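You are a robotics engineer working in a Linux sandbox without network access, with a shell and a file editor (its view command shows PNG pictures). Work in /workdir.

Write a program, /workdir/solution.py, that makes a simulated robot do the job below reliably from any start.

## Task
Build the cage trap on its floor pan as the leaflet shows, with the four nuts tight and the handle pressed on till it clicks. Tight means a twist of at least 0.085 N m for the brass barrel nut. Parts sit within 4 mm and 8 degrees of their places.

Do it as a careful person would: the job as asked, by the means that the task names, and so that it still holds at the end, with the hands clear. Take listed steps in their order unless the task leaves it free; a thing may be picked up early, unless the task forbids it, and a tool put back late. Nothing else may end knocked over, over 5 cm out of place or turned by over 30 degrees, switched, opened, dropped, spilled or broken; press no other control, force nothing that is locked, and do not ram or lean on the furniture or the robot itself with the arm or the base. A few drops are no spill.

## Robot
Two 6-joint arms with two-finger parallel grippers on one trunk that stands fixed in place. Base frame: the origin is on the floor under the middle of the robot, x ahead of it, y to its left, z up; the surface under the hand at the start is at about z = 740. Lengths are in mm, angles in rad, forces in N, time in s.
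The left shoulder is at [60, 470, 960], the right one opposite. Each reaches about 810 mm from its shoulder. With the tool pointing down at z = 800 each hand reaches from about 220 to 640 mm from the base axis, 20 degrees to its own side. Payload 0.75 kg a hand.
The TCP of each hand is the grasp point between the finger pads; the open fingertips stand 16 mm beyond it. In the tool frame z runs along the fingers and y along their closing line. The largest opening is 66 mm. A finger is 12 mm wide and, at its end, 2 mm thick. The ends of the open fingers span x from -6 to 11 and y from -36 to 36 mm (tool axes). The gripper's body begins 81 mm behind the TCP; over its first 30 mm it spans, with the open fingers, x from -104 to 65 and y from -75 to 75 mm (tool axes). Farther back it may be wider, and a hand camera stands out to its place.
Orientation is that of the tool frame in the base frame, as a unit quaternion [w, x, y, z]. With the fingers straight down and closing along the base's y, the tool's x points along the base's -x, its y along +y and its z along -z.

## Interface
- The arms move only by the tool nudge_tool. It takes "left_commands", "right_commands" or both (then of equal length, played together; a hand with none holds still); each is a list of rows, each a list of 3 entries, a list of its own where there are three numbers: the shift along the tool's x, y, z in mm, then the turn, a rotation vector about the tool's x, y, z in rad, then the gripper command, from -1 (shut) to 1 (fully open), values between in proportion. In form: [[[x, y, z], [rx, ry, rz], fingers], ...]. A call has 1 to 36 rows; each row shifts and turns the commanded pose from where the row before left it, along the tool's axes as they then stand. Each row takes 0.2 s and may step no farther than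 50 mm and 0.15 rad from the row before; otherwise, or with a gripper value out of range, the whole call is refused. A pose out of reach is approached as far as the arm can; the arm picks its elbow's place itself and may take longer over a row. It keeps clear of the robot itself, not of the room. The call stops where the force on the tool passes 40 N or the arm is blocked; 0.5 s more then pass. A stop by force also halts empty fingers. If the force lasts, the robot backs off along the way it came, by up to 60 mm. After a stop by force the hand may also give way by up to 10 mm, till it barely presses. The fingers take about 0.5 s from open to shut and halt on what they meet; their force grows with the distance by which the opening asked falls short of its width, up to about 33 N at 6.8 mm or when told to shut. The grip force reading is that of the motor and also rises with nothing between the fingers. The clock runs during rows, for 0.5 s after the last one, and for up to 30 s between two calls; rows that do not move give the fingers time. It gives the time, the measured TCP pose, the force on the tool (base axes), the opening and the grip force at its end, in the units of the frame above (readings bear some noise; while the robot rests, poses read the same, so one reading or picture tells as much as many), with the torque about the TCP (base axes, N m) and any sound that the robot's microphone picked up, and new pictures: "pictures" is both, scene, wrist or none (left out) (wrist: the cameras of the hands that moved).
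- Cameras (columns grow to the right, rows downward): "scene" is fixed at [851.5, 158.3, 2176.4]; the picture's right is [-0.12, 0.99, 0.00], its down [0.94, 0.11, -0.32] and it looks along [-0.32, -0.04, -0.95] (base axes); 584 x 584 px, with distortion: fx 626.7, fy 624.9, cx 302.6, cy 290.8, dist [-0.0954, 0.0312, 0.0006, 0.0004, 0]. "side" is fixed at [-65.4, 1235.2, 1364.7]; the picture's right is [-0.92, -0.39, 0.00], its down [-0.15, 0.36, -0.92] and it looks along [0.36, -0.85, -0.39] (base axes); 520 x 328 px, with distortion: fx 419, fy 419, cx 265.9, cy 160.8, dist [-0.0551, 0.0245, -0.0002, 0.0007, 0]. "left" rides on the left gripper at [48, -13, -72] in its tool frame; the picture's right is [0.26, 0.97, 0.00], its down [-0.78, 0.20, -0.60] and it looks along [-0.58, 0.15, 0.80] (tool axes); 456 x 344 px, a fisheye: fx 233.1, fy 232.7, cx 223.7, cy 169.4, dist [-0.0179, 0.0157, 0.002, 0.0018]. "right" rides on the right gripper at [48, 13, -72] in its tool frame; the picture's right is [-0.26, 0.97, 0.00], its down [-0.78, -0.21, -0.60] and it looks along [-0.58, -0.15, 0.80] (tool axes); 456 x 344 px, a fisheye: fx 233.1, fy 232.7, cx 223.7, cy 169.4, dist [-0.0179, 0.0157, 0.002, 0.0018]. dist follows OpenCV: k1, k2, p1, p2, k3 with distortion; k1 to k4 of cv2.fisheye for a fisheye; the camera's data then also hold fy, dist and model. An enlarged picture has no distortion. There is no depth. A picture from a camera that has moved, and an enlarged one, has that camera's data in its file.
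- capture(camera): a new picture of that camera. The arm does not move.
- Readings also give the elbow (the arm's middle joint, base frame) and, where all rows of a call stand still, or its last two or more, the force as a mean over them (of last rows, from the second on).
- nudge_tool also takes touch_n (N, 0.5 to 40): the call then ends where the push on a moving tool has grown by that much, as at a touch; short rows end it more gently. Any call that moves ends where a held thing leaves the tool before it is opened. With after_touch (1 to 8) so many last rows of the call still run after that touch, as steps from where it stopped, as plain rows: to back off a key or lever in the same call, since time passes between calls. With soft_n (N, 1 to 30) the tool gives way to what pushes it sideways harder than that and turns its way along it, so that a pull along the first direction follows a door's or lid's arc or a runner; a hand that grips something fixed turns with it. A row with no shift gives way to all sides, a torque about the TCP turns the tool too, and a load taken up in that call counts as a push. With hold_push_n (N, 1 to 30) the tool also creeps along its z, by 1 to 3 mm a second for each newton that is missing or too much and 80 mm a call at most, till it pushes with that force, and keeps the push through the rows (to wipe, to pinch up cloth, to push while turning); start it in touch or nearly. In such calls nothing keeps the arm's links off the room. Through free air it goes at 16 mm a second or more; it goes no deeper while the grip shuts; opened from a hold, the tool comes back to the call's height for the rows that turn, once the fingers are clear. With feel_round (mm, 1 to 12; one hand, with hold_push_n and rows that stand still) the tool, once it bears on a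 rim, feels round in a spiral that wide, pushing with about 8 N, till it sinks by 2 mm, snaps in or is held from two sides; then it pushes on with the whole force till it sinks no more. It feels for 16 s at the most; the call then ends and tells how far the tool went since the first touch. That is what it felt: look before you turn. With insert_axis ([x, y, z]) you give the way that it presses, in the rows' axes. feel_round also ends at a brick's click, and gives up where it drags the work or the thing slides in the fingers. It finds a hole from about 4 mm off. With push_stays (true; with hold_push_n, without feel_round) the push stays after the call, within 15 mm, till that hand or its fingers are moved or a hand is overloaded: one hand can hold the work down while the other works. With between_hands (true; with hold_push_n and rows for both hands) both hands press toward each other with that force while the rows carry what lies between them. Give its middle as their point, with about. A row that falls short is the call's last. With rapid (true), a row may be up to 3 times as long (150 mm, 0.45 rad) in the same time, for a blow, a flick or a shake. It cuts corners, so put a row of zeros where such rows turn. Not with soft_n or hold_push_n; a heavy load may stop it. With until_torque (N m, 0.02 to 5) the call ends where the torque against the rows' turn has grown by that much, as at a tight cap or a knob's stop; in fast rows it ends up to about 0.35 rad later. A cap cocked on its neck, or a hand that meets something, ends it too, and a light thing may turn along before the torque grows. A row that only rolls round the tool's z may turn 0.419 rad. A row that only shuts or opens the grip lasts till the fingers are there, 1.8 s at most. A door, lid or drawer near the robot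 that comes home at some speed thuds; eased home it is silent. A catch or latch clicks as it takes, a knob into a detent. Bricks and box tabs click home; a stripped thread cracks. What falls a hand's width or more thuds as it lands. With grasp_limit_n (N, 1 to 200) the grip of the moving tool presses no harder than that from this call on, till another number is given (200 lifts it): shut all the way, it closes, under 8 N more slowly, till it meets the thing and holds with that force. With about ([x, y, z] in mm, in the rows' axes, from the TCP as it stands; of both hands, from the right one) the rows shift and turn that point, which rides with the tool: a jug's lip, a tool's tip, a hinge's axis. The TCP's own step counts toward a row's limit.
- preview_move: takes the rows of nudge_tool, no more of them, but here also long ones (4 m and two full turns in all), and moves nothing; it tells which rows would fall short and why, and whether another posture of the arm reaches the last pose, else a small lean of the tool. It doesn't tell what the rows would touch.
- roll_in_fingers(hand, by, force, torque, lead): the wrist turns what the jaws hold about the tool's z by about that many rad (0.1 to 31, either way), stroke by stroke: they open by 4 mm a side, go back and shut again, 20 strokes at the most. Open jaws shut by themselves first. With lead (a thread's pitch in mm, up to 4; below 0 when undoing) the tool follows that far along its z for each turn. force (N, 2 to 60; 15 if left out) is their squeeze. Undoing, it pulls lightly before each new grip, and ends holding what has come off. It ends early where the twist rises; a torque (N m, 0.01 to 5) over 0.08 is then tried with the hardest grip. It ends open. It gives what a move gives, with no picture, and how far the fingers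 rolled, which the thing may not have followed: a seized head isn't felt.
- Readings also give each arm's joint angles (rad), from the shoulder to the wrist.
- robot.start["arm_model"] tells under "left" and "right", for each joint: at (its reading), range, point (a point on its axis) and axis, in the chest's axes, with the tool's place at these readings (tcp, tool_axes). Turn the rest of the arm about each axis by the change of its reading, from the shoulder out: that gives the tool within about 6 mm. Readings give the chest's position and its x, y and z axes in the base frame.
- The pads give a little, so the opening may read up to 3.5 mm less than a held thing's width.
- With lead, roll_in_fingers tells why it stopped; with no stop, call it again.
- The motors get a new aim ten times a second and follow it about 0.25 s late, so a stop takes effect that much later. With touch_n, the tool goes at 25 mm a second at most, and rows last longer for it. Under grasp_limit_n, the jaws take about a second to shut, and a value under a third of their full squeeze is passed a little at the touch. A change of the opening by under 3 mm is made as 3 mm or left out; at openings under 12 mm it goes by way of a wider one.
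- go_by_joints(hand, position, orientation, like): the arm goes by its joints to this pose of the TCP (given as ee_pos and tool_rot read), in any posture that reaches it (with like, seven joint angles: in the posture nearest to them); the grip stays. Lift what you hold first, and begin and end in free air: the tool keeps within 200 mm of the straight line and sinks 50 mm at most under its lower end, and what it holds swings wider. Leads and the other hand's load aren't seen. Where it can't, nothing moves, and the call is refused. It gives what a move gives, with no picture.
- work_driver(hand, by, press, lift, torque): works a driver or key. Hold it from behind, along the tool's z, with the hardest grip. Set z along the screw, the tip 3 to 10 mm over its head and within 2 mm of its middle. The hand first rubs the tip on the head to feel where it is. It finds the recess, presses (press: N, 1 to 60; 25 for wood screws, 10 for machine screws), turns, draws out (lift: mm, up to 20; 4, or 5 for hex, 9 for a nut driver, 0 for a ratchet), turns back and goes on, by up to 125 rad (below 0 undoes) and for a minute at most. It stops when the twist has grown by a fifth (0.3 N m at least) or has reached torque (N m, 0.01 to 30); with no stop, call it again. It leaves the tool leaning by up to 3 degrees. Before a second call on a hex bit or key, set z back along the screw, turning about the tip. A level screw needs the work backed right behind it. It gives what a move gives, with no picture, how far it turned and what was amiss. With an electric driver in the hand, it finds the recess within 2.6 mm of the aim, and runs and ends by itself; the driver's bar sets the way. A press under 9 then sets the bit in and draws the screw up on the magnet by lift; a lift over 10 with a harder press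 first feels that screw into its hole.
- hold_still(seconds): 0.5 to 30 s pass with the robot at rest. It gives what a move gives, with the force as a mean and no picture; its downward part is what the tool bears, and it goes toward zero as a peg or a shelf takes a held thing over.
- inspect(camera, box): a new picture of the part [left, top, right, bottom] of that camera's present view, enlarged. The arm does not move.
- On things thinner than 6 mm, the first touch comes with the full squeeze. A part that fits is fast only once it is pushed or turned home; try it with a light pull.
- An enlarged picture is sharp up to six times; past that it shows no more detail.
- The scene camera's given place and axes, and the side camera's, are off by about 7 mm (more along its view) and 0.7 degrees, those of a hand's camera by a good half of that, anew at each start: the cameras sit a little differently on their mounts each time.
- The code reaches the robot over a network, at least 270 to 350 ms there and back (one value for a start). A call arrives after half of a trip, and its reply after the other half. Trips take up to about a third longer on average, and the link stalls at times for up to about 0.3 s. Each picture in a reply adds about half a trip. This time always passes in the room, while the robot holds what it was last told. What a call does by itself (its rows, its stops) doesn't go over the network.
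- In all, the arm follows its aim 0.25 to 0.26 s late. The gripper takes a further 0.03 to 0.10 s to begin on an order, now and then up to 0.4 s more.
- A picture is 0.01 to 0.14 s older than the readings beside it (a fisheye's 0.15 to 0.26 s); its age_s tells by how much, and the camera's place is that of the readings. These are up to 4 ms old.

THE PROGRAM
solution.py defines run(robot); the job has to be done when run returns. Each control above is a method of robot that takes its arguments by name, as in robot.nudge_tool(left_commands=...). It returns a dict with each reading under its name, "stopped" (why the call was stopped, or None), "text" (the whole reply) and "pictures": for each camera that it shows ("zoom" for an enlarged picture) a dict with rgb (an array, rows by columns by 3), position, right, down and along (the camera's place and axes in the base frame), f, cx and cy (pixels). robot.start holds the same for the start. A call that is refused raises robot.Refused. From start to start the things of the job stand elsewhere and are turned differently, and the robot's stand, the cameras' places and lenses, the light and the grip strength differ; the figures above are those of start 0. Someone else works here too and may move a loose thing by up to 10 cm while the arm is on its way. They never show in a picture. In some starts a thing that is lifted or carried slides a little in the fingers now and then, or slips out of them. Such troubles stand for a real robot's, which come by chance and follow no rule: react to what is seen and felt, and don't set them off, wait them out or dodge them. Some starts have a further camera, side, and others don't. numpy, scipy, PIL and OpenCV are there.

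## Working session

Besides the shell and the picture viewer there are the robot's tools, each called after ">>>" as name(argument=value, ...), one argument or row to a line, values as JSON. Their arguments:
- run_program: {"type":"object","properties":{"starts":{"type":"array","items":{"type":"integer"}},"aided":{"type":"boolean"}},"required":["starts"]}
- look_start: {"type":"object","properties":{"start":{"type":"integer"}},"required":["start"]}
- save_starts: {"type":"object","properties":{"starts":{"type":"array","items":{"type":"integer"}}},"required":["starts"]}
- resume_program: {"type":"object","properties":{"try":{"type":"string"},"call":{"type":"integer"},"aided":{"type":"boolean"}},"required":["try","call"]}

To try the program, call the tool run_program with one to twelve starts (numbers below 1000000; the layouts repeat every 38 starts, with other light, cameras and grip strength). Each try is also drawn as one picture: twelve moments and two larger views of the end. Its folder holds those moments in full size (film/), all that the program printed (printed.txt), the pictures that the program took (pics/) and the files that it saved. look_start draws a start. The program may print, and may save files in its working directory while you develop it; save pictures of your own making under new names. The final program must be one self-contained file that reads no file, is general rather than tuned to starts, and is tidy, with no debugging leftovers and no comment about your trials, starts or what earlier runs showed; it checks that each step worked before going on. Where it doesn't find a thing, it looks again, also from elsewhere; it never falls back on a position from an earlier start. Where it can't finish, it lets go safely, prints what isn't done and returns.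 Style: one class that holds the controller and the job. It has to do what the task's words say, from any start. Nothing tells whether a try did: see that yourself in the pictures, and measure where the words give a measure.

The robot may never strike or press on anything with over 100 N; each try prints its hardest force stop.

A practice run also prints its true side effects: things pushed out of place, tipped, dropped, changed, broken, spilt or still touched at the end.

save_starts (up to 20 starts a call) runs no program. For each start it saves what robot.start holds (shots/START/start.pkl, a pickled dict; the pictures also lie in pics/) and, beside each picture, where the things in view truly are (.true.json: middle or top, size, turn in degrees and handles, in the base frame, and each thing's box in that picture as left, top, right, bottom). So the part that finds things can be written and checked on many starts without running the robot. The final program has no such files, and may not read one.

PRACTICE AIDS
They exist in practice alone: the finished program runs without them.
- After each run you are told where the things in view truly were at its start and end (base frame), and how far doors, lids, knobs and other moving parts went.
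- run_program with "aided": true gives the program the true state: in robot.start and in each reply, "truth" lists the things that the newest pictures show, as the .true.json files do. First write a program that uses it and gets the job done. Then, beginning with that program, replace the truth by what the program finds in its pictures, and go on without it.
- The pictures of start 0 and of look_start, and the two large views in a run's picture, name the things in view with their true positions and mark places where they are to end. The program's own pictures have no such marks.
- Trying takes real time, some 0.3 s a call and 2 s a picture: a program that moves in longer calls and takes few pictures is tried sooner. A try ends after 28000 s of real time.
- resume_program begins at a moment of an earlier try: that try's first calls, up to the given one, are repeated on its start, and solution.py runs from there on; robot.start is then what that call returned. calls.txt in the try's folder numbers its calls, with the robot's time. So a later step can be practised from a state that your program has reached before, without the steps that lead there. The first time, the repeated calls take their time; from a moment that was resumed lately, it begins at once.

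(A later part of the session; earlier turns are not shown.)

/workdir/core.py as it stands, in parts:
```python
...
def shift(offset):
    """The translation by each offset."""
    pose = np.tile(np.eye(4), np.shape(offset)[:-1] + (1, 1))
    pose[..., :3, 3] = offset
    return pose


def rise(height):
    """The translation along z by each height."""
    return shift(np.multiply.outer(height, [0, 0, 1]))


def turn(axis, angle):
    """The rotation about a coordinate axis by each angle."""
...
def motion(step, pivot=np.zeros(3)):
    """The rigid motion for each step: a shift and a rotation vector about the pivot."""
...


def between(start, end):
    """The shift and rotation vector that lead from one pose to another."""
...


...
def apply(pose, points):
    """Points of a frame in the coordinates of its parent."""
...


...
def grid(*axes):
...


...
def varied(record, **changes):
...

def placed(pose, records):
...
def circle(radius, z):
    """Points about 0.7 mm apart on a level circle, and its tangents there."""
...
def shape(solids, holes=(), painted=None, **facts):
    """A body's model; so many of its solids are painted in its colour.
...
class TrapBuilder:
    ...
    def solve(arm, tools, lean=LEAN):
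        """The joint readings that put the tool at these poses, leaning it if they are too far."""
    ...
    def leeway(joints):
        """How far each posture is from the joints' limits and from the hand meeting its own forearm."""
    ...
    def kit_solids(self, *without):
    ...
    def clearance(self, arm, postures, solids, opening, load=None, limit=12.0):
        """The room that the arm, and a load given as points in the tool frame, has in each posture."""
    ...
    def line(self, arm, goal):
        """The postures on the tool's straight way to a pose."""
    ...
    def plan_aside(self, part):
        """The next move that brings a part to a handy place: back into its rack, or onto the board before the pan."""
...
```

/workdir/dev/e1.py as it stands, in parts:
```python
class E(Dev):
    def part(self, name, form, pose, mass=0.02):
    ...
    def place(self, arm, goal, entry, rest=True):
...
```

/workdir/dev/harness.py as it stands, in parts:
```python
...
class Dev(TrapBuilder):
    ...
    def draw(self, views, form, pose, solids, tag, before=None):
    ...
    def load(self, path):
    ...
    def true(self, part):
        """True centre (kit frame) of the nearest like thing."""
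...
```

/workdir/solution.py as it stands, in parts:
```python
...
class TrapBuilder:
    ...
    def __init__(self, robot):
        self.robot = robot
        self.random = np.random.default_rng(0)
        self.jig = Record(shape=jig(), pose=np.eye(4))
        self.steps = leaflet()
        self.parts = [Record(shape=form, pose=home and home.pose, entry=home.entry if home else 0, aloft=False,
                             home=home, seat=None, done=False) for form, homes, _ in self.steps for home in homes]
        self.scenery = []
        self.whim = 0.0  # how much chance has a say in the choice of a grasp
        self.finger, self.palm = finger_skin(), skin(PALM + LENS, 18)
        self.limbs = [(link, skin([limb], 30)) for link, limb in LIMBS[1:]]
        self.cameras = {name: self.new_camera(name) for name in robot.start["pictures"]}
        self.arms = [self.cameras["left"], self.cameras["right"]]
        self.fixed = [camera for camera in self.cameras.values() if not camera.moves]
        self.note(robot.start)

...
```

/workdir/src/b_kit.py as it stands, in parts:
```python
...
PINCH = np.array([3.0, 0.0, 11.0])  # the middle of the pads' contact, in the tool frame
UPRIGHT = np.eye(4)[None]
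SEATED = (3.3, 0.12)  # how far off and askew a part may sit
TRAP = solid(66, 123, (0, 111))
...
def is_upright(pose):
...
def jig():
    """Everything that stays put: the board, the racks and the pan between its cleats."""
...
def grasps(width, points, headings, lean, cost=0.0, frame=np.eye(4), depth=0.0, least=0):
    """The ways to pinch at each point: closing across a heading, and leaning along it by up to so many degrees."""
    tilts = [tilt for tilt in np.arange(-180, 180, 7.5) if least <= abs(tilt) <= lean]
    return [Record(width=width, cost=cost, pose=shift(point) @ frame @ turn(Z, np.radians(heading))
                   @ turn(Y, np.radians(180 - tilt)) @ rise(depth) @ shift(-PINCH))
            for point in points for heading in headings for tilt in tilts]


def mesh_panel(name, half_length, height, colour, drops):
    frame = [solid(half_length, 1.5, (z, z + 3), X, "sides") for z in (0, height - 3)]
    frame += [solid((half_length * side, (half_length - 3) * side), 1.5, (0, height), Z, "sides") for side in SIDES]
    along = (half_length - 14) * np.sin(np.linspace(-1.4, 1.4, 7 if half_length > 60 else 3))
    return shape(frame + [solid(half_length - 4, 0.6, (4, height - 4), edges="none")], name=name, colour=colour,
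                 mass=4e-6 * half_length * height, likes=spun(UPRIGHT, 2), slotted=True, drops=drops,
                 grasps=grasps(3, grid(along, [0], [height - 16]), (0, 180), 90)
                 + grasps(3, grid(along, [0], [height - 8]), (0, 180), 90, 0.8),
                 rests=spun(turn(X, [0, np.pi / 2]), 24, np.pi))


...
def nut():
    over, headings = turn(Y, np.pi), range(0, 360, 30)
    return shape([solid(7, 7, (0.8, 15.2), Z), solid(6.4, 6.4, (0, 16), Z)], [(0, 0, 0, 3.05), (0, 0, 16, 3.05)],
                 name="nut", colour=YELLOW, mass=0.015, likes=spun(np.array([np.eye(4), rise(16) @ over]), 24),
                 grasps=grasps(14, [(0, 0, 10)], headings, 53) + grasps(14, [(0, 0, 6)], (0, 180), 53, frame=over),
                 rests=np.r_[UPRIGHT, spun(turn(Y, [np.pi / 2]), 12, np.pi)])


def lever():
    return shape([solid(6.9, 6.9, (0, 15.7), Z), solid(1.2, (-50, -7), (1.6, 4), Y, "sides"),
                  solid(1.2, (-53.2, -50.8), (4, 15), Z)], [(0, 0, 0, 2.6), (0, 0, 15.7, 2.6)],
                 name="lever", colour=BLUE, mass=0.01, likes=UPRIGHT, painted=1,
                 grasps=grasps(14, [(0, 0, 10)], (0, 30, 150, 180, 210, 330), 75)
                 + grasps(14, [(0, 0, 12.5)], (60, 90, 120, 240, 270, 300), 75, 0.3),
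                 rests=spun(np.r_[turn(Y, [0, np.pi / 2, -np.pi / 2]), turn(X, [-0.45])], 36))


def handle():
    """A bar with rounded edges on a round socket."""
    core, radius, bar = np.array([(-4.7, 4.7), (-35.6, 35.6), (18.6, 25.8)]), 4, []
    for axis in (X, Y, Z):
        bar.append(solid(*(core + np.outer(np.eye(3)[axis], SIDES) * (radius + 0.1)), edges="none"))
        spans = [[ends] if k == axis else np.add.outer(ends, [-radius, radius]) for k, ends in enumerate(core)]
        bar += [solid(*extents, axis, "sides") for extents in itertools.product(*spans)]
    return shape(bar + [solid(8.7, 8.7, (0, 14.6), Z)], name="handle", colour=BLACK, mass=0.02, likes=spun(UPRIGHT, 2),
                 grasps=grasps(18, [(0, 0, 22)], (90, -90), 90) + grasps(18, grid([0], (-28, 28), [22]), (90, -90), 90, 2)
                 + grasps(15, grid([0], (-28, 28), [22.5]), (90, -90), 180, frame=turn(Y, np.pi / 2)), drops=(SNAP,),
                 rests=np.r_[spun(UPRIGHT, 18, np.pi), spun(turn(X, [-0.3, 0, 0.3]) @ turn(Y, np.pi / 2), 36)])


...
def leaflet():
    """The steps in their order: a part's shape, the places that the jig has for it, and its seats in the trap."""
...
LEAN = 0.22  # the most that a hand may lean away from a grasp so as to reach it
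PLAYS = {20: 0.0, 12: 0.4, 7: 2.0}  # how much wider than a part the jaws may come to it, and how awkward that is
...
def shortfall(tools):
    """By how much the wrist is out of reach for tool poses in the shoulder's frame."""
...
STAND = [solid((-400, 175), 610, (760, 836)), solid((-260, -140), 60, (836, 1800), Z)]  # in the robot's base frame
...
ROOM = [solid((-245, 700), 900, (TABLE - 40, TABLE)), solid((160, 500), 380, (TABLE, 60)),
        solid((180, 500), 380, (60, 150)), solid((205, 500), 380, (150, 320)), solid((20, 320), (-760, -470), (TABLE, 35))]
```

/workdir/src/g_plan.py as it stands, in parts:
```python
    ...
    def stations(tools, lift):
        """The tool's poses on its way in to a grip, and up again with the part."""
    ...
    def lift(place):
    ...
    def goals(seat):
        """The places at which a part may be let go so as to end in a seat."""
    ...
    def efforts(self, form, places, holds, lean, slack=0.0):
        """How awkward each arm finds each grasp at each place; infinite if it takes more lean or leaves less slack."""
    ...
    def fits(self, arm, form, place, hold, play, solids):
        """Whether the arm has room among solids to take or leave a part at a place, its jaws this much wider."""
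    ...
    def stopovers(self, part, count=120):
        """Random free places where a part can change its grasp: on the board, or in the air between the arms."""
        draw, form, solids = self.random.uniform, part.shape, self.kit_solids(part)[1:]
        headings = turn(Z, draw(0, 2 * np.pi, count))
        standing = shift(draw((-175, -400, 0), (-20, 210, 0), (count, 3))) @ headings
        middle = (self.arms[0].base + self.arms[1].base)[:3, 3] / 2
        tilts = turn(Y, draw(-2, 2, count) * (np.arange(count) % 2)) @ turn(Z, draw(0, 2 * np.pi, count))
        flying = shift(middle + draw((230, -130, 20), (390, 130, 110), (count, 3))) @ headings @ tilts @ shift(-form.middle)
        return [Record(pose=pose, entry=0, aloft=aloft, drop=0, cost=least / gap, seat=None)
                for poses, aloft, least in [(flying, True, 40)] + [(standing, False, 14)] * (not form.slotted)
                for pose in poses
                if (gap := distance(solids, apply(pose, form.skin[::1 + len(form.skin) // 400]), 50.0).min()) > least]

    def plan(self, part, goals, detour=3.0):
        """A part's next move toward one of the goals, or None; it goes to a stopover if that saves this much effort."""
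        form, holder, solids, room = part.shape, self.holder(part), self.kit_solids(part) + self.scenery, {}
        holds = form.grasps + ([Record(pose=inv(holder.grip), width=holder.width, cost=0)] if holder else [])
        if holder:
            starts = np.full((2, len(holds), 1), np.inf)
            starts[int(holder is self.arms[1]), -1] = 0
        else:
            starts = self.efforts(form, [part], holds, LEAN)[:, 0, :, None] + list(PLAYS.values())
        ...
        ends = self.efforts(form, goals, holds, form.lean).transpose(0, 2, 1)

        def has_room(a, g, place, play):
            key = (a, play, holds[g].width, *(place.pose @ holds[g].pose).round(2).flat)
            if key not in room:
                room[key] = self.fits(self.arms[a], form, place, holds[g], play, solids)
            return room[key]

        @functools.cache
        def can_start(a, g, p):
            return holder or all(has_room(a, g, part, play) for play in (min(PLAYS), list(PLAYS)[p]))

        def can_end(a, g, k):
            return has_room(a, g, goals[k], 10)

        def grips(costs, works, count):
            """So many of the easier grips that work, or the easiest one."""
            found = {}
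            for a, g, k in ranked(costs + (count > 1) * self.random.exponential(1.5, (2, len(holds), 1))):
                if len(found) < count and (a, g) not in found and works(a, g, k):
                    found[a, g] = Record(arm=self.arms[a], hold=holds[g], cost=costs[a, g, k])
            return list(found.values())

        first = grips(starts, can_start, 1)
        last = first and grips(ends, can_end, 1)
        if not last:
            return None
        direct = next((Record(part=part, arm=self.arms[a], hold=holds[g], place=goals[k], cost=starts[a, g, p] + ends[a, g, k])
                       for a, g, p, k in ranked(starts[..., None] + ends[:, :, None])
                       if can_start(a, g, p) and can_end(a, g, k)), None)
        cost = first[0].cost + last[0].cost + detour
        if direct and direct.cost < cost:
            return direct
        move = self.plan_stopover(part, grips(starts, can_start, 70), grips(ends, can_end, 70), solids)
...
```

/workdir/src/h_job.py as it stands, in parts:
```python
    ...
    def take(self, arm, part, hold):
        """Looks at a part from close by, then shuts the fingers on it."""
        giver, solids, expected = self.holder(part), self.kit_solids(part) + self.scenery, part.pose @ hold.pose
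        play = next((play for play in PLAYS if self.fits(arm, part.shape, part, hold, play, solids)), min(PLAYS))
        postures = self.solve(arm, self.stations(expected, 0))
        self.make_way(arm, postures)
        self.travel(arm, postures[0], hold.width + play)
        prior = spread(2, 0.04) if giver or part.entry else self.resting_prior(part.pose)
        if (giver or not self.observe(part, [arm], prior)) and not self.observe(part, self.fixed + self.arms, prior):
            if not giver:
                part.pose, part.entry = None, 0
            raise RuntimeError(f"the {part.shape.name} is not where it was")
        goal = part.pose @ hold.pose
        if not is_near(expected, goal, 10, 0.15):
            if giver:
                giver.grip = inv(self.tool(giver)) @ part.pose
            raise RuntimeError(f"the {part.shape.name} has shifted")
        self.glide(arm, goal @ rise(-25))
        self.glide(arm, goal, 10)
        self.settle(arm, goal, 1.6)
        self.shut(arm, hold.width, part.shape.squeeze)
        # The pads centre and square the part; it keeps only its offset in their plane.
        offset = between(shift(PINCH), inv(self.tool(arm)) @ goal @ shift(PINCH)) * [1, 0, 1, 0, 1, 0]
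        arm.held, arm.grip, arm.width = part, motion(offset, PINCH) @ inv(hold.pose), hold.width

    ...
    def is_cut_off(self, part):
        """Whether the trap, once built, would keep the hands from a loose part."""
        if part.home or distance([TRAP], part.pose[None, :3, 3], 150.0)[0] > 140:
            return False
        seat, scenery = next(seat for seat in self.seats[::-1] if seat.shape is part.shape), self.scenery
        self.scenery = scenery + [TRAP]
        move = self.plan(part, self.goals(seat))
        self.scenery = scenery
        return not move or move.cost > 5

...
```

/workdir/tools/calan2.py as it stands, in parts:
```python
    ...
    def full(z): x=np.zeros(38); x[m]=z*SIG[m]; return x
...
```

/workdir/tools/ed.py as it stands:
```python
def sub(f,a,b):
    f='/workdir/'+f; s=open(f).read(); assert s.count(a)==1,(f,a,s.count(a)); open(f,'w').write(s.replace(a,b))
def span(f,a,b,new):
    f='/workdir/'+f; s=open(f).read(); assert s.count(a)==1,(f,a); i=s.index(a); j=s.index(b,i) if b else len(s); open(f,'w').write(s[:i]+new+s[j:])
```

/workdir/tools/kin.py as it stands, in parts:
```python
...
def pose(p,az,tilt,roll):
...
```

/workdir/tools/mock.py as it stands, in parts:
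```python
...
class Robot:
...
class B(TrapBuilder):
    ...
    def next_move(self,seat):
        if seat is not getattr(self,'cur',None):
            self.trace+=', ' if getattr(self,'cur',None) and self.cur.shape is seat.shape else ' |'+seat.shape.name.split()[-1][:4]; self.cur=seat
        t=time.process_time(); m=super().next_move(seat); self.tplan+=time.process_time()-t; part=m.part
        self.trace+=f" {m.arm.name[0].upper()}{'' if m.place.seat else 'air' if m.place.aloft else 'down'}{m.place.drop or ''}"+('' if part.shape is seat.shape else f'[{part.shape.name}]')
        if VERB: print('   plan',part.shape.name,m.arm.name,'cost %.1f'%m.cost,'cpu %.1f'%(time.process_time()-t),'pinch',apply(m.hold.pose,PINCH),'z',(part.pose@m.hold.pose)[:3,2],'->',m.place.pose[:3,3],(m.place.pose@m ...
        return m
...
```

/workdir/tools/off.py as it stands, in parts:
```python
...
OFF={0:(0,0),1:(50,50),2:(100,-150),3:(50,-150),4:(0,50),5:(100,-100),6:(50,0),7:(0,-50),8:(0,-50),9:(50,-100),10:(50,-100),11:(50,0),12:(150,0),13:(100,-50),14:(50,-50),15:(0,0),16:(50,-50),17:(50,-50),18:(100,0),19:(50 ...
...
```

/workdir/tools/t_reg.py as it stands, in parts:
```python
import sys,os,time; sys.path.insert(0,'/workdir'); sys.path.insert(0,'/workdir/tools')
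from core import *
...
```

```bash
cd /workdir && cat > /tmp/e.py <<'EOF'
import sys; sys.path.insert(0,'/workdir/tools')
from ed import *
sub('src/b_kit.py',"return [Record(width=width, cost=cost, pose=shift(point)","return [Record(width=width, cost=cost, skew=np.eye(4), pose=shift(point)")
sub('src/b_kit.py',"grasps=grasps(14, [(0, 0, 10)], headings, 53) + grasps(14, [(0, 0, 6)], (0, 180), 53, frame=over),",
 "grasps=grasps(14, [(0, 0, 10)], range(0, 360, 30), 53) + grasps(14, [(0, 0, 8)], (0, 180), 180, 0.3, depth=-2.5),")
sub('src/b_kit.py','''    over, headings = turn(Y, np.pi), range(0, 360, 30)
''','')
sub('src/b_kit.py',"rise(16) @ over]), 24),","rise(16) @ turn(Y, np.pi)]), 24),")
sub('src/b_kit.py',"""(60, 90, 120, 240, 270, 300), 75, 0.3),""","""(60, 90, 120, 240, 270, 300), 75, 0.3)
                 + grasps(14, [(0, 0, 8.5)], (0, 180), 150, 0.3, depth=-2.5, least=30),""")
sub('src/b_kit.py',"""                 + grasps(15, grid([0], (-28, 28), [22.5])""","""                 + grasps(17, [(0, 0, 6)], (0, 180), 180, 1, least=90)
                 + grasps(15, grid([0], (-28, 28), [22.5])""")
sub('src/b_kit.py',"def mesh_panel(",'''def askew(hold):
    """A grasp as the hand comes to it, before the pads have squared the part."""
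    return varied(hold, pose=hold.pose @ hold.skew)


def mesh_panel(''')
sub('src/g_plan.py','''        standing = shift(draw((-175, -400, 0), (-20, 210, 0), (count, 3))) @ headings
''','''        rests = turn(Y, -np.pi / 2 * np.round(part.pose[Z, X]) * odd)
        resting = (shift(draw((-175, -400, 0), (-20, 210, 0), (count, 3))) @ headings
                   @ rise(-apply(rests, form.corners)[..., Z].min(1)) @ rests)
''')
sub('src/g_plan.py',"headings = turn(Z, draw(0, 2 * np.pi, count))\n","headings, odd = turn(Z, draw(0, 2 * np.pi, count)), np.arange(count) % 2\n")
sub('src/g_plan.py',"draw(-2, 2, count) * (np.arange(count) % 2))","draw(-2, 2, count) * odd)")
sub('src/g_plan.py',"[(standing, False, 14)]","[(resting, False, 14)]")
sub('src/g_plan.py',"cost=least / gap, seat=None)","seat=None,\n                       cost=least / gap + 2 * (not aloft and not is_upright(pose)))")
span('src/g_plan.py',"    def plan(self, part, goals, detour=3.0):","        def grips(costs",'''    def improvise(self, arm, part, solids):
        """Grasps for a part that lies cramped or far away: the usual ones, shifted and skewed bit by bit till they fit."""
        form, found = part.shape, []
        solids, limits = solids + placed(part.pose, form.solids * (not form.hollow)), np.array([4, 2, 3.5, 0.5, 0.2, 0.4])

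        def rate(holds, steps):
            tools = part.pose @ np.array([hold.pose for hold in holds]) @ motion(steps * limits, PINCH)
            postures = self.solve(arm, self.stations(tools, self.lift(part))[[0, 2, 4]])
            lack = shortfall(inv(arm.base) @ tools).clip(0) / 8 + 60 * (0.03 - self.leeway(postures).min(0)).clip(0)
            room, near = np.full(lack.shape, -99.0), lack < 28
            if near.any():
                room[near] = self.clearance(arm, postures[:, near].reshape(-1, 6), solids, holds[0].width + 12,
                                            limit=1).reshape(3, -1).min(0)
            return room - lack - (steps ** 2).sum(-1)

        for _, holds in itertools.groupby(form.grasps, lambda hold: hold.width):
            holds = list(holds)
            steps = np.zeros((len(holds), 6))
            scores = rate(holds, steps)
            for count in (30, 24, 20, 16, 13, 11, 10, 9, 8, 8, 8, 8):
                best = np.argsort(-scores)[:count]
                holds = [holds[k] for k in best]
                tries = np.clip(steps[best] + self.random.normal(0, count / 70, (6, len(best), 6)), -1, 1)
                tries, scores = np.r_[[steps[best]], tries], np.r_[[scores[best]], rate(holds, tries)]
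                steps, scores = tries[scores.argmax(0), np.arange(len(best))], scores.max(0)
            for hold, step in zip(holds, steps):
                slide = motion(step * limits * IN_PADS, PINCH)
                found.append(varied(hold, pose=hold.pose @ slide, skew=inv(slide) @ motion(step * limits, PINCH),
                                    cost=hold.cost + 3 * step @ step))
        return found

    def plan(self, part, goals, detour=3.0, makeshifts=None):
        """A part's next move toward one of the goals, or None; it goes to a stopover if that saves this much effort."""
        form, holder, solids, room = part.shape, self.holder(part), self.kit_solids(part) + self.scenery, {}
        holds = form.grasps + ([varied(form.grasps[0], pose=inv(holder.grip), width=holder.width)] if holder else makeshifts or [])
        if holder:
            starts = np.full((2, len(holds), 1), np.inf)
            starts[int(holder is self.arms[1]), -1] = 0
        else:
            starts = self.efforts(form, [part], list(map(askew, holds)), LEAN)[:, 0, :, None] + list(PLAYS.values())
        starts += self.whim * self.random.random((2, len(holds), 1))
        ends = self.efforts(form, goals, holds, form.lean).transpose(0, 2, 1)

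        def has_room(a, hold, place, play):
            key = (a, play, hold.width, *(place.pose @ hold.pose).round(2).flat)
            if key not in room:
                room[key] = self.fits(self.arms[a], form, place, hold, play, solids)
            return room[key]

        def can_start(a, g, p):
            return holder or has_room(a, askew(holds[g]), part, list(PLAYS)[p])

        def can_end(a, g, k):
            return has_room(a, holds[g], goals[k], 10)

''')
sub('src/g_plan.py','''        last = first and grips(ends, can_end, 1)
''','''        if makeshifts is None and not (first and first[0].cost < 6):
            return self.plan(part, goals, detour, [hold for arm in self.arms for hold in self.improvise(arm, part, solids)])
        last = first and grips(ends, can_end, 1)
''')
sub('src/g_plan.py','''        def can_start(a, g, p):''','''        @functools.cache
        def can_start(a, g, p):''')
sub('src/b_kit.py',"UPRIGHT = np.eye(4)[None]\n","IN_PADS = np.array([1, 0, 1, 0, 1, 0])  # the components of a step that slide a part between the pads\nUPRIGHT = np.eye(4)[None]\n")
span('src/h_job.py',"        giver, solids, expected = self.holder(part)","        postures = self.solve(arm, self.stations(expected",'''        giver, solids, expected = self.holder(part), self.kit_solids(part) + self.scenery, part.pose @ askew(hold).pose
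        play = next((play for play in PLAYS if self.fits(arm, part.shape, part, askew(hold), play, solids)), 12)
''')
sub('src/h_job.py',"        goal = part.pose @ hold.pose\n","        goal = part.pose @ askew(hold).pose\n")
sub('src/h_job.py',"* [1, 0, 1, 0, 1, 0]","* IN_PADS")
sub('src/h_job.py',"        move = self.plan(part, self.goals(seat))\n","        move = self.plan(part, self.goals(seat), makeshifts=[])\n")
sub('tools/mock.py',"{m.place.drop or ''}\"+","{m.place.drop or ''}{'' if (m.hold.skew==np.eye(4)).all() else '~%.2f'%norm(between(np.eye(4),m.hold.skew)[3:])}\"+")
EOF
python3 /tmp/e.py && python3 tools/build.py && cd tools && export OMP_NUM_THREADS=1 && (python3 mock.py 1 4 5 9 10 > /tmp/m1.txt 2>&1 & python3 mock.py 14 16 18 19 > /tmp/m2.txt 2>&1; wait); grep -hv "^Trying" /tmp/m1.txt /tmp/m2.txt | sed 's/array//g; s/np.float64//g; s/  */ /g' | cut -c1-570
```

```text
1 (50, 50) OK sim 922 calls 403 pics 154 cpu 17 plan 13 route 2 |trea L |cup L |guar L |post Ldown~0.06[lever] Rdown L, Rdown L, L, R |pane L, L |pane L |roof Rair L |nut L~0.05 (l5.2/0), R (l1.3/45), Rdown L (l5.2/0), R (l2.0/23) |hand Rair L6.0 |leve L |shut L
4 (0, 50) OK sim 811 calls 356 pics 136 cpu 27 plan 14 route 2 |trea L |cup L |guar L |post L, R, L, R |pane L, L |pane L |roof Rair L |nut L (l5.2/0), R (r2.0/45), L~0.03 (l5.2/0), R (l2.4/8) |hand R6.0 |leve ERR[no way lever]+ Rdown~0.06 L |shut L
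5 (100, -100) OK sim 944 calls 408 pics 154 cpu 16 plan 11 route 3 |trea L3 |cup Rdown~0.22 R |guar L |post Rdown[handle] Rdown L, R, R, R |pane Lair R25, L |pane L |roof R |nut Rdown L (l1.4/45), R (r2.1/38), R (l2.5/23), R (r5.2/0) |hand R6.0 |leve R |shut Lair R
9 (50, -100) FAILED sim 871 calls 372 pics 137 cpu 59 plan 12 route 3 |trea L3 |cup R |guar L |post Rdown L, R, R, R |pane Lair R, L |pane L |roof R |nut R (l2.0/45), R (r2.4/15), R (l5.6/0), R (r5.2/0) |hand Rdown R6.0 |leve ERR[no way lever]++++++ FAIL[the lever does not get to its place] |shut Lair R
10 (50, -100) OK sim 997 calls 417 pics 157 cpu 24 plan 14 route 3 |trea R |cup R |guar L |post Rair~0.13[handle] Ldown[handle] Rdown L, R, R, R |pane Lair R, L |pane L |roof R |nut R (l2.0/45), R (r2.2/15), R (l5.2/0), R (r5.2/0) |hand R6.0 |leve ERR[no way lever] Rdown~0.03 Rdown R |shut Lair R
14 (50, -50) FAILED sim 856 calls 369 pics 137 cpu 49 plan 11 route 2 |trea L3 |cup R |guar L |post Rdown L, R, R, R |pane L8, L |pane L |roof R |nut Rdown L (l2.0/23), R (r2.0/23), R (l5.2/0), R (r5.2/0) |hand Rair L6.0 |leve ERR[no way lever]++++++ FAIL[the lever does not get to its place] |shut Lair R
16 (50, -50) FAILED sim 867 calls 373 pics 141 cpu 52 plan 17 route 3 |trea L3 |cup R |guar L |post Ldown~0.23[lever] Rdown L, R, R, R |pane L8, L |pane L |roof R |nut Rdown L (l2.1/30), R (r2.1/30), R (l5.2/0), R (r5.2/0) |hand ERR[no way handle]++++++ FAIL[the handle does not get to its place] |leve R |shut Lair R
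18 (100, 0) FAILED sim 948 calls 409 pics 157 cpu 54 plan 18 route 2 |trea L3 |cup L3 |guar L |post Rdown~0.12[nut] Rdown L, Rdown R10, Rdown L, R |pane L16, L |pane L |roof Rair L |nut L (l1.6/23), R (r1.2/45), Rdown L (l5.2/0), R (r2.0/23) |hand Rdown L6.0 |leve ERR[no way lever]++++++ FAIL[the lever does not get to its place] |shut Lair R
19 (50, -150) OK sim 922 calls 390 pics 144 cpu 15 plan 10 route 3 |trea R |cup R |guar L |post Rdown L, R, R, R |pane Lair R, L |pane L |roof R |nut R (l1.6/45), R (r5.2/0), R (l2.5/30), R~0.21 (r5.2/0) |hand R6.0 |leve Rdown R |shut Lair R
```

```bash
cd /workdir/tools && cat > /tmp/t.py <<'EOF'
import sys; sys.path.insert(0,'/workdir/tools')
from mock import *
L=pickle.load(open('/workdir/v/loose2.pkl','rb'))
im=np.full((520,1500,3),255,np.uint8)
col={'nut':(0,180,220),'bait cup':(0,0,255),'lever':(255,0,0),'handle':(0,0,0)}
for s in range(20):
    seen=[]
    if s in L: seen=[(n,apply(p,np.array([0,0,12.])),p) for n,p in L[s]]
    else:
        for f in glob.glob(f'/workdir/shots/{s}/pics/*.true.json'):
            for t in json.load(open(f))['things']:
                for n in col:
                    k=np.array(t['centre'])-[470+OFF[s][0],60+OFF[s][1],758]
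                    if n.split()[-1] in t['name'] and not any(norm(k-x[1])<3 for x in seen): seen.append((n,k,None))
    for n,k,p in seen:
        B_=k+[470+OFF[s][0],60+OFF[s][1],758]
        cv2.circle(im,(int(375-B_[1]*.7),int(560-B_[0]*.7)),3,col[n],-1); cv2.circle(im,(int(1125-k[1]*.7),int(230-k[0]*.7)),3,col[n],-1)
        if k[0]>60 or k[0]<-195: print(s,OFF[s],n,k.round(),B_.round()[:2],'' if p is None else p[:3,2].round(1))
cv2.rectangle(im,(int(1125-440*.7),int(230-120*.7)),(int(1125+440*.7),int(230+200*.7)),(0,0,0)); cv2.rectangle(im,(int(1125-125*.7),int(230-66*.7)),(int(1125+125*.7),int(230+66*.7)),(0,0,0))
for x in (300,500,700): cv2.line(im,(0,int(560-x*.7)),(750,int(560-x*.7)),(200,200,200))
for y in (-400,-200,0,200,400): cv2.line(im,(int(375-y*.7),0),(int(375-y*.7),520),(200,200,200))
cv2.imwrite('/tmp/a.png',im)
EOF
python3 /tmp/t.py
```

```text
0 (0, 0) lever [129.  42. -10.] [599. 102.] 
0 (0, 0) nut [-197. -248.    8.] [ 273. -188.] 
1 (50, 50) nut [-207. -150.   -6.] [313. -40.] [-0.  0.  1.]
1 (50, 50) bait cup [-219.   11.    2.] [301. 121.] [-0.6 -0.1  0.8]
1 (50, 50) lever [98. 28. 12.] [618. 138.] [ 0. -0.  1.]
1 (50, 50) handle [-215. -388.  -10.] [ 305. -278.] [-1.   0.1  0.1]
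2 (100, -150) handle [-214. -304.   -9.] [ 356. -394.] [-1.  -0.2  0. ]
3 (50, -150) handle [190. -49.  -0.] [ 710. -139.] [ 0.8 -0.6 -0. ]
4 (0, 50) nut [-207.  -66.   -7.] [263.  44.] [-0.  0.  1.]
4 (0, 50) lever [-224. -165.  -12.] [246. -55.] [-1.   0.1 -0. ]
5 (100, -100) bait cup [101. -35.  12.] [671. -75.] [ 0. -0.  1.]
8 (0, -50) lever [111.   9.   8.] [581.  19.] 
9 (50, -100) nut [-199. -292.    8.] [ 321. -332.] 
10 (50, -100) lever [-233.  -28.  -12.] [287. -68.] [-1.  -0.1  0. ]
10 (50, -100) handle [138.   7.   3.] [658. -33.] [ 0. -1. -0.]
13 (100, -50) bait cup [-196. -144.   13.] [ 374. -134.] 
14 (50, -50) lever [122.  79.  12.] [642.  89.] [ 0. -0.  1.]
14 (50, -50) handle [-226. -109.   -9.] [294. -99.] [-1.  -0.1  0. ]
15 (0, 0) bait cup [119.  41.  13.] [589. 101.] 
16 (50, -50) lever [ 98. 160.  12.] [618. 170.] [0. 0. 1.]
16 (50, -50) handle [ 140. -112.   -9.] [ 660. -102.] [ 1. -0.  0.]
19 (50, -150) nut [-206. -322.  -12.] [ 314. -412.] [1.  0.2 0.1]
19 (50, -150) lever [-216.   10.   -6.] [304. -80.] [-0.  0.  1.]
```

View /tmp/a.png

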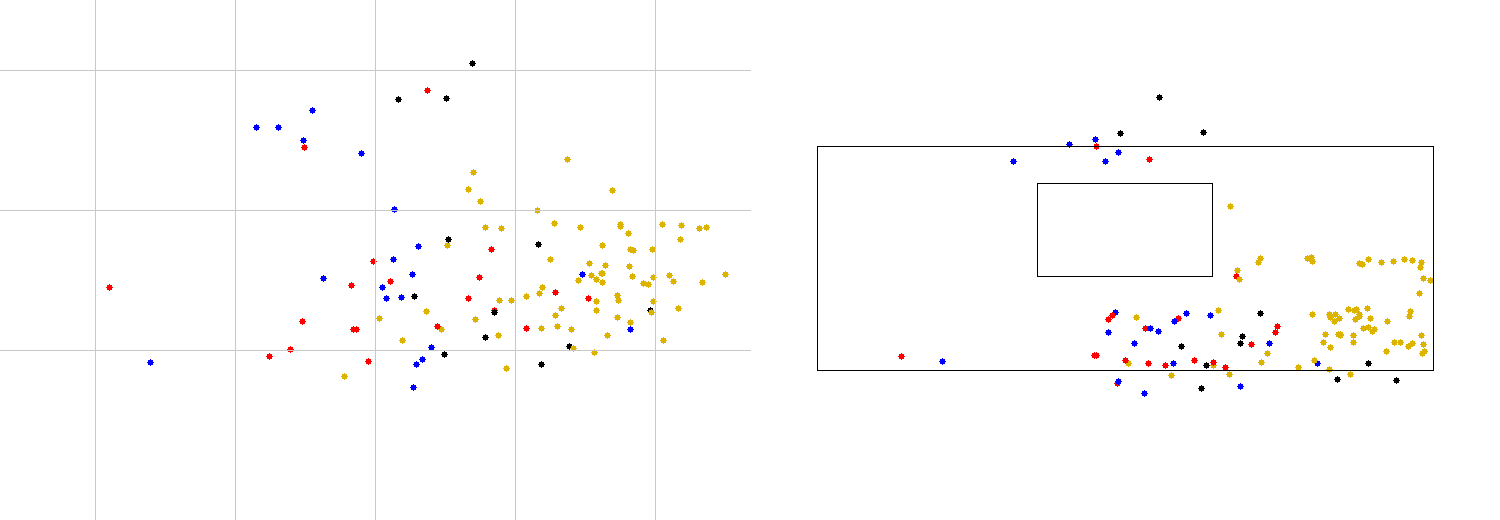

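```bash
cd /workdir && python3 - <<'EOF'
import cv2,numpy as np,glob
ims=[]
for s in (3,10,16):
    im=cv2.imread(f'shots/{s}/pics/000_scene.png'); h,w=im.shape[:2]
    ims.append(cv2.resize(im[150:450,150:450],(600,600),interpolation=cv2.INTER_CUBIC))
cv2.imwrite('/tmp/a.png',np.hstack(ims))
EOF
ls runs/ | tr '\n' ' '; grep -l handle shots/*/pics/*.true.json | head
```

```text
002_start0 003_start1 004_start0 004_start1 004_start2 004_start3 005_start1 005_start10 005_start11 005_start19 005_start2 005_start4 005_start6 005_start8 006_start0 006_start13 006_start6 006_start9 007_start0 007_start6 008_start0 009_start0 009_start114 009_start38 009_start76 010_start0 010_start114 010_start38 010_start76 011_start38 012_start0 012_start114 012_start38 012_start76 013_start1 013_start10 013_start12 013_start14 013_start16 013_start18 013_start19 013_start2 013_start3 013_start4 013_start5 013_start7 014_start1 014_start10 014_start14 014_start16 014_start19 014_start2 014_start4 014_start7 015_start0 015_start15 015_start17 015_start8 016_start15 
```

View /tmp/a.png

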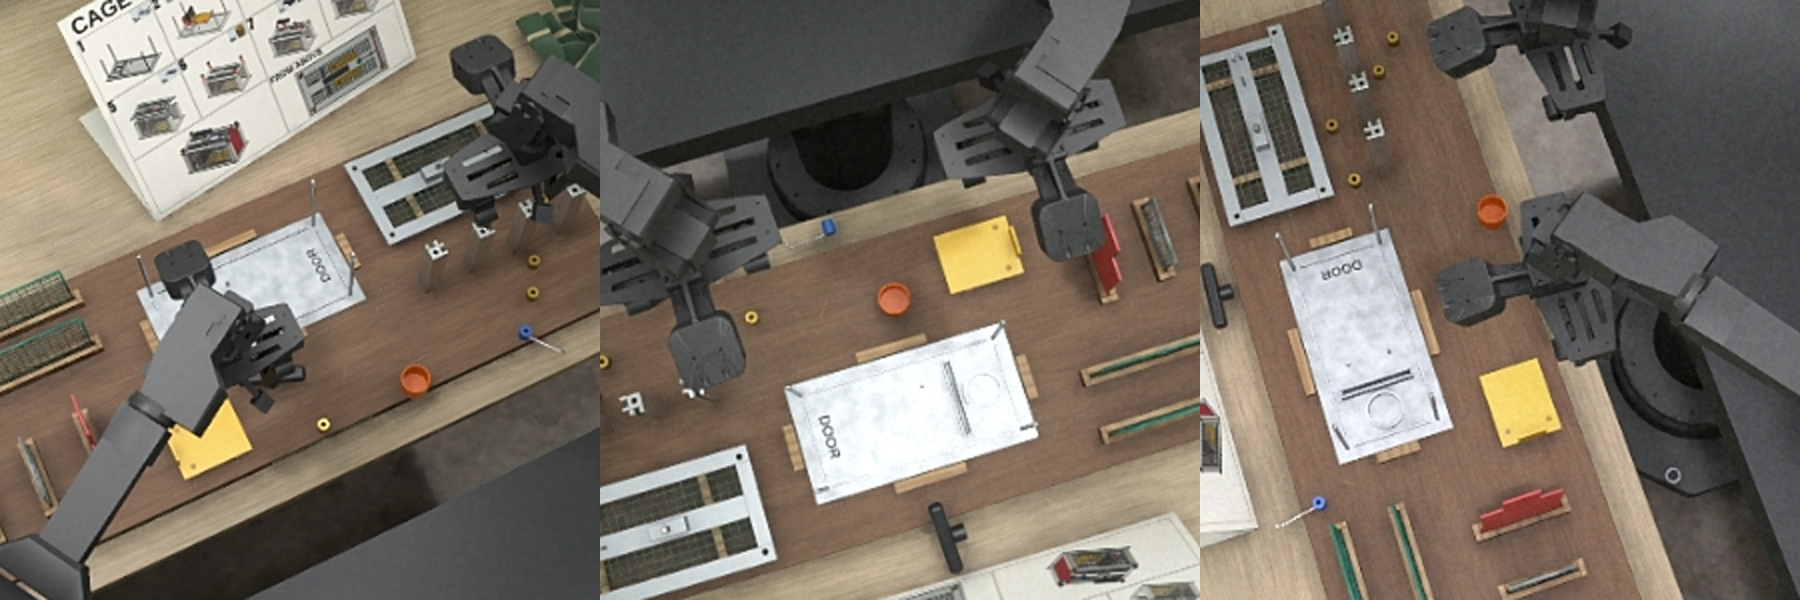

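```bash
cd /workdir/tools && cat > t_plan.py <<'EOF'
"""Pick-ups of awkward loose parts before the posts stand."""
from mock import *
MOUNT=[o.nominal_mount for o in load('/workdir/runs/014_start1/state/*cal.pkl').arms]
_L=leaflet(); core.leaflet=lambda:_L; _J=jig(); core.jig=lambda:_J
def setup(off,upto,seed=0):
    rng=np.random.default_rng(seed); r=Robot(); b=B(r); dx,dy=off; to_kit=shift([-470.-dx,-60-dy,-758]); b.scenery=ROOM+placed(to_kit,STAND); b.trace=''; b.random=rng
    for a,m in zip(b.arms,MOUNT):
        a.base=to_kit@a.nominal_base@motion(rng.normal(0,[6,6,6,.005,.005,.005])); a.zero=rng.normal(0,[.015,.008,.01,.045,.03,.05]); a.mount=m
    for seat in b.seats:
        if seat.shape.name==upto: break
        p=next(p for p in b.parts if p.shape is seat.shape and not any(s.part is p for s in b.seats)); p.pose=seat.pose; seat.part=p; seat.done=True
    return b
def case(off,name,pose,seed=0,verbose=True):
    b=setup(off,'bait cup' if name=='bait cup' else 'corner post',seed); part=next(p for p in b.parts if p.shape.name==name); part.pose=pose
    t=time.time(); m=b.plan_aside(part); t=time.time()-t
    print(off,name,pose[:3,3].round(),'z',pose[:3,2].round(1),'y',pose[:3,1].round(1),'cpu %.1f'%t,m and (m.arm.name,'air' if m.place.aloft else 'up' if is_upright(m.place.pose) else 'lying','cost %.1f'%m.cost,(pose@askew(m.hold).pose)[:3,2],between(np.eye(4),m.hold.skew)[3:]),flush=True)
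    if not m and verbose:
        solids=b.kit_solids(part)+b.scenery
        for arm in b.arms:
            rs=[(room(b,arm,part.shape,part,askew(h),12,solids),arm.name,(pose@askew(h).pose)[:3,2],shortfall(inv(arm.base)@pose@askew(h).pose).round()) for h in b.improvise(arm,part,solids)]
            for r in sorted(rs,key=lambda r:-r[0][0])[:2]: print('     ',r)
    return m
if __name__=='__main__':
    L=pickle.load(open('/workdir/v/loose2.pkl','rb'))
    for s,n in((14,'lever'),(16,'handle'),(4,'lever'),(10,'lever'),(10,'handle')):
        for seed in range(2): case(OFF[s],n,dict(L[s])[n],seed)
EOF
OMP_NUM_THREADS=1 python3 t_plan.py | sed 's/array//g; s/np.float64//g; s/  */ /g' | cut -c1-220
```

```text
(50, -50) lever [122. 79. 0.] z [ 0. -0. 1.] y [ 0.7 -0.7 -0. ] cpu 1.5 None
 ((-3.5, (-2.9, 1, ([ 11.25, 0. , -88. ]), ([ 48.49, 114.98, 96.66])), 0.16), 'left', ([ 0.58, -0.27, -0.77]), (-24.0))
 ((-3.7, (-3.3, 2, ([ -23. , -42.22, -110. ]), ([ 57.92, 113.61, 120.73])), 0.05), 'left', ([ 0.28, -0.57, -0.77]), (-1.0))
 ((-20.4, (0.2, 2, ([ 9.4 , -13.43, 12. ]), ([78.78, 23.16, 9.1 ])), -0.2), 'right', ([ 0.4 , 0.38, -0.84]), (110.0))
 ((-20.6, (-1.3, 3, ([-10.32, 38.06, -33. ]), ([35.26, 48.31, 62.89])), -0.21), 'right', ([ 0.38, 0.39, -0.84]), (111.0))
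(50, -50) lever [122. 79. 0.] z [ 0. -0. 1.] y [ 0.7 -0.7 -0. ] cpu 1.2 None
 ((-3.9, (-3.0, 1, ([-23. , -76. , -94.5]), ([ 82.11, 194.96, 94.97])), 0.04), 'left', ([ 0.3 , -0.34, -0.89]), (7.0))
 ((-4.1, (-3.8, 2, ([-114., 27., -115.]), ([-46.22, 113.39, 32.45])), 0.11), 'left', ([ 0.61, -0.27, -0.75]), (-26.0))
 ((-24.5, (-8.6, 2, ([-114., 27., -99.]), ([ -5.24, -87.22, 1.44])), -0.24), 'right', ([ 0.4 , 0.42, -0.81]), (95.0))
 ((-24.9, (-6.6, 2, ([ 6.33, 76. , -79. ]), ([-18.39, 51.16, 63.14])), -0.25), 'right', ([ 0.47, 0.41, -0.79]), (93.0))
(50, -50) handle [ 128. -112. -9.] z [ 1. -0. 0.] y [ 0. 1. -0.] cpu 2.0 None
 ((-24.0, (-10.4, 2, ([ 11.88, -22.56, 1. ]), ([ 71.98, -26.31, -9.26])), -0.24), 'left', ([ 0.36, -0.33, -0.87]), (128.0))
 ((-24.4, (-12.0, 1, ([ -81.33, -27. , -147. ]), ([ 52.07, 110.24, 105.15])), -0.24), 'left', ([ 0.37, -0.32, -0.87]), (126.0))
 ((-4.8, (-4.6, 2, ([ -2.5, -16.5, 16. ]), ([ 149.69, -124.26, -7.77])), 0.06), 'right', ([ 0.52, 0.36, -0.78]), (-2.0))
 ((-5.3, (-5.3, 2, ([11.88, 16.12, 1. ]), ([ 116.05, -101.51, -4.12])), 0.09), 'right', ([ 0.62, 0.27, -0.74]), (-9.0))
(50, -50) handle [ 128. -112. -9.] z [ 1. -0. 0.] y [ 0. 1. -0.] cpu 2.0 None
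 ((-24.0, (-10.2, 2, ([11.88, 23.56, 1. ]), ([ 62.97, -32.06, -9.45])), -0.24), 'left', ([ 0.34, -0.36, -0.87]), (136.0))
 ((-24.1, (-10.1, 2, ([ 2.38, -19.74, 7. ]), ([ 75.03, -32.82, -9.18])), -0.24), 'left', ([ 0.34, -0.36, -0.87]), (130.0))
 ((-5.4, (-5.5, 4, ([ -2.5, -15.5, 16. ]), ([ 164.73, -135.43, 14.89])), 0.04), 'right', ([ 0.49, 0.16, -0.86]), (9.0))
 ((-5.5, (-6.0, 2, ([-13.38, 30.62, -14. ]), ([ 113.4 , -149.79, -3.55])), 0.03), 'right', ([ 0.35, 0.33, -0.88]), (13.0))
(0, 50) lever [-212. -166. -11.] z [-1. 0.1 -0. ] y [-0.1 -1. 0.1] cpu 2.4 None
 ((1.0, (1.1, 2, ([-114., -27., -115.]), ([ -86.45, -183.87, 101.15])), 0.14), 'left', ([-0.13, 0.05, -0.99]), (-15.0))
 ((1.0, (1.2, 2, ([ 8.5, -13. , 16. ]), ([-216.86, -151.8 , -13.38])), 0.31), 'left', ([ 0.1 , -0.06, -0.99]), (-57.0))
 ((1.0, (1.0, 2, ([-3.95, 13.43, 12. ]), ([-215.65, -151.28, -10.14])), 0.51), 'right', ([-0.04, -0.06, -1. ]), (-115.0))
 ((1.0, (1.6, 2, ([ 8.5, -13. , 16. ]), ([-217.04, -152.16, -14.16])), 0.55), 'right', ([ 0.09, -0.06, -0.99]), (-131.0))
(0, 50) lever [-212. -166. -11.] z [-1. 0.1 -0. ] y [-0.1 -1. 0.1] cpu 2.3 None
 ((1.0, (1.0, 2, ([ 9.4 , -13.43, 12. ]), ([-215.4 , -151.01, -10.02])), 0.2), 'left', ([-0.11, -0.02, -0.99]), (-27.0))
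 ((1.0, (1.3, 2, ([ 8.5, -13. , 16. ]), ([-216.89, -151.09, -11.91])), 0.1), 'left', ([ 0.01, 0.11, -0.99]), (-9.0))
 ((1.0, (1.2, 2, ([ 9.4 , -13.43, 12. ]), ([-215.93, -151.08, -10.13])), 0.54), 'right', ([ 0.02, 0. , -1. ]), (-139.0))
 ((1.0, (1.3, 2, ([ 9.4 , -13.43, 12. ]), ([-215.9 , -150.9 , -10.04])), 0.52), 'right', ([-0.12, 0.02, -0.99]), (-129.0))
(50, -100) lever [-221. -27. -13.] z [-1. -0.1 0. ] y [-0.1 1. 0.1] cpu 2.1 None
 ((1.0, (1.5, 2, ([ -2.5, -13. , 16. ]), ([-225.01, -41.75, -12.18])), 0.21), 'left', ([ 0.3 , -0.02, -0.95]), (-32.0))
 ((1.0, (1.3, 2, ([ -2.5, -13. , 16. ]), ([-225.34, -41.82, -13.32])), 0.15), 'left', ([-0.01, -0.06, -1. ]), (-18.0))
 ((1.0, (1.5, 2, ([ -2.5, -13. , 16. ]), ([-224.49, -41.71, -11.57])), 0.48), 'right', ([ 0.34, -0. , -0.94]), (-154.0))
 ((1.0, (1.1, 2, ([ 9.4 , 13.43, 12. ]), ([-224.19, -41.96, -11.58])), 0.52), 'right', ([-0.1 , 0.04, -0.99]), (-122.0))
(50, -100) lever [-221. -27. -13.] z [-1. -0.1 0. ] y [-0.1 1. 0.1] cpu 2.1 None
 ((1.0, (1.3, 2, ([ 8.5, 15. , 16. ]), ([-233.77, -12.56, -15.88])), 0.18), 'left', ([ 0.19, -0.04, -0.98]), (-24.0))
 ((1.0, (1.4, 2, ([ 8.5, 15. , 16. ]), ([-233.09, -13.76, -15.84])), 0.2), 'left', ([ 0.34, -0.03, -0.94]), (-29.0))
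 ((1.0, (1.3, 2, ([-2.5, 15. , 16. ]), ([-236.38, -42.63, -15.91])), 0.52), 'right', ([ 0.03, 0.03, -1. ]), (-137.0))
 ((1.0, (1.4, 2, ([ -2.5, -13. , 16. ]), ([-225.51, -41.56, -14.86])), 0.48), 'right', ([-0.08, -0.02, -1. ]), (-114.0))
(50, -100) handle [138. 19. 3.] z [ 0. -1. -0.] y [ 0.9 0. -0.3] cpu 2.8 ('right', 'air', 'cost 16.7', ([ 0.76, 0.16, -0.63]), ([-0.12, -0. , 0.16]))
(50, -100) handle [138. 19. 3.] z [ 0. -1. -0.] y [ 0.9 0. -0.3] cpu 2.6 ('right', 'air', 'cost 15.5', ([ 0.77, 0.14, -0.63]), ([-0.11, -0. , 0.16]))
```

```bash
cd /workdir/tools && cat > /tmp/t.py <<'EOF'
import sys; sys.path.insert(0,'/workdir/tools')
from t_plan import *
L=pickle.load(open('/workdir/v/loose2.pkl','rb'))
def scan(off,name,pose,pts,w):
    b=setup(off,'corner post'); part=next(p for p in b.parts if p.shape.name==name); part.pose=pose
    solids=b.kit_solids(part)+b.scenery
    for arm in b.arms:
      for p in pts:
        N=150000; T=np.tile(np.eye(4),(N,1,1)); T[:,:3,:3]=Rotation.random(N,random_state=1).as_matrix(); T=shift(apply(pose,np.array(p,float)))@T@shift(-PINCH)
        T=T[(T[:,2,2]<-0.1)]; q=b.solve(arm,T,0); k=b.leeway(q)>0.02; T=T[k]; q=q[k]
        if not len(q): continue
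        c=np.concatenate([b.clearance(arm,qq,solids,w+10,limit=12) for qq in np.array_split(q,1+len(q)//200)])
        k=np.argsort(-c)[:400]; T=T[k]; c=c[k]
        c2=b.clearance(arm,b.solve(arm,T@rise(-25)),solids,w+10,limit=12)
        print(name,arm.name,p,'reachable',len(q),'free',(c>0).sum())
        for i in np.argsort(-np.minimum(c,1)+3*abs(T[:,2,1]))[:5]: print('   c %.1f back %.1f'%(c[i],c2[i]),'x',T[i,:3,0],'y',T[i,:3,1],'z',T[i,:3,2])
scan(OFF[14],'lever',dict(L[14])['lever'],[(0,0,12)],14)
scan(OFF[16],'handle',dict(L[16])['handle'],[(3,0,8),(-3,0,8),(-3,-30,22),(-3,30,22)],16)
print(dict(L[16])['handle'])
EOF
OMP_NUM_THREADS=1 python3 /tmp/t.py
```

```text
lever left (0, 0, 12) reachable 7300 free 0
   c -3.5 back -6.5 x [ 0.69 -0.34  0.64] y [-0.42 -0.91 -0.02] z [ 0.59 -0.25 -0.77]
   c -3.7 back -5.0 x [-0.72 -0.02 -0.7 ] y [-0.05  1.    0.02] z [ 0.7   0.05 -0.72]
   c -3.8 back -4.0 x [-0.42  0.66 -0.62] y [ 0.86  0.52 -0.03] z [ 0.3  -0.55 -0.78]
   c -3.7 back -5.5 x [-0.75  0.21 -0.63] y [0.22 0.97 0.06] z [ 0.62 -0.1  -0.78]
   c -3.4 back -6.5 x [ 0.02  0.88 -0.47] y [0.95 0.13 0.28] z [ 0.31 -0.45 -0.84]
handle right (3, 0, 8) reachable 3427 free 0
   c -5.6 back -4.8 x [-0.75 -0.19 -0.64] y [-0.37  0.91  0.17] z [ 0.55  0.36 -0.75]
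   c -5.6 back -4.8 x [-0.76 -0.2  -0.62] y [-0.38  0.91  0.17] z [ 0.53  0.37 -0.76]
   c -6.0 back -8.7 x [-0.71 -0.22 -0.67] y [-0.36  0.93  0.08] z [ 0.6   0.3  -0.74]
   c -5.9 back -6.0 x [-0.77 -0.06 -0.63] y [-0.32  0.9   0.29] z [ 0.55  0.43 -0.72]
   c -6.5 back -5.7 x [-0.72 -0.07 -0.69] y [-0.22  0.97  0.13] z [ 0.65  0.25 -0.72]
handle right (-3, 0, 8) reachable 3995 free 0
   c -3.7 back -5.9 x [-0.66 -0.28 -0.69] y [-0.49  0.87  0.11] z [ 0.57  0.41 -0.71]
   c -4.0 back -2.5 x [-0.69 -0.33 -0.64] y [-0.49  0.87  0.07] z [ 0.53  0.36 -0.77]
   c -4.0 back -5.0 x [-0.67 -0.32 -0.67] y [-0.55  0.82  0.15] z [ 0.51  0.47 -0.72]
   c -4.0 back -4.8 x [-0.75 -0.19 -0.64] y [-0.37  0.91  0.17] z [ 0.55  0.36 -0.75]
   c -4.1 back -4.8 x [-0.76 -0.2  -0.62] y [-0.38  0.91  0.17] z [ 0.53  0.37 -0.76]
handle right (-3, -30, 22) reachable 4554 free 0
   c -3.7 back -2.9 x [-0.65 -0.32 -0.69] y [-0.41  0.91 -0.04] z [ 0.64  0.26 -0.72]
   c -4.0 back -6.7 x [-0.67 -0.46 -0.58] y [-0.5   0.86 -0.11] z [ 0.55  0.22 -0.8 ]
   c -4.1 back -4.7 x [-0.73  0.15 -0.66] y [0.01 0.98 0.22] z [ 0.68  0.16 -0.71]
   c -4.1 back -6.9 x [-0.8   0.11 -0.59] y [-0.03  0.97  0.22] z [ 0.6   0.2  -0.78]
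   c -4.1 back -8.7 x [-0.76  0.16 -0.63] y [0.01 0.97 0.23] z [ 0.65  0.17 -0.74]
[[   0.      0.03    1.    127.56]
 [  -0.      1.     -0.03 -112.03]
 [  -1.     -0.      0.     -8.79]
 [   0.      0.      0.      1.  ]]
```

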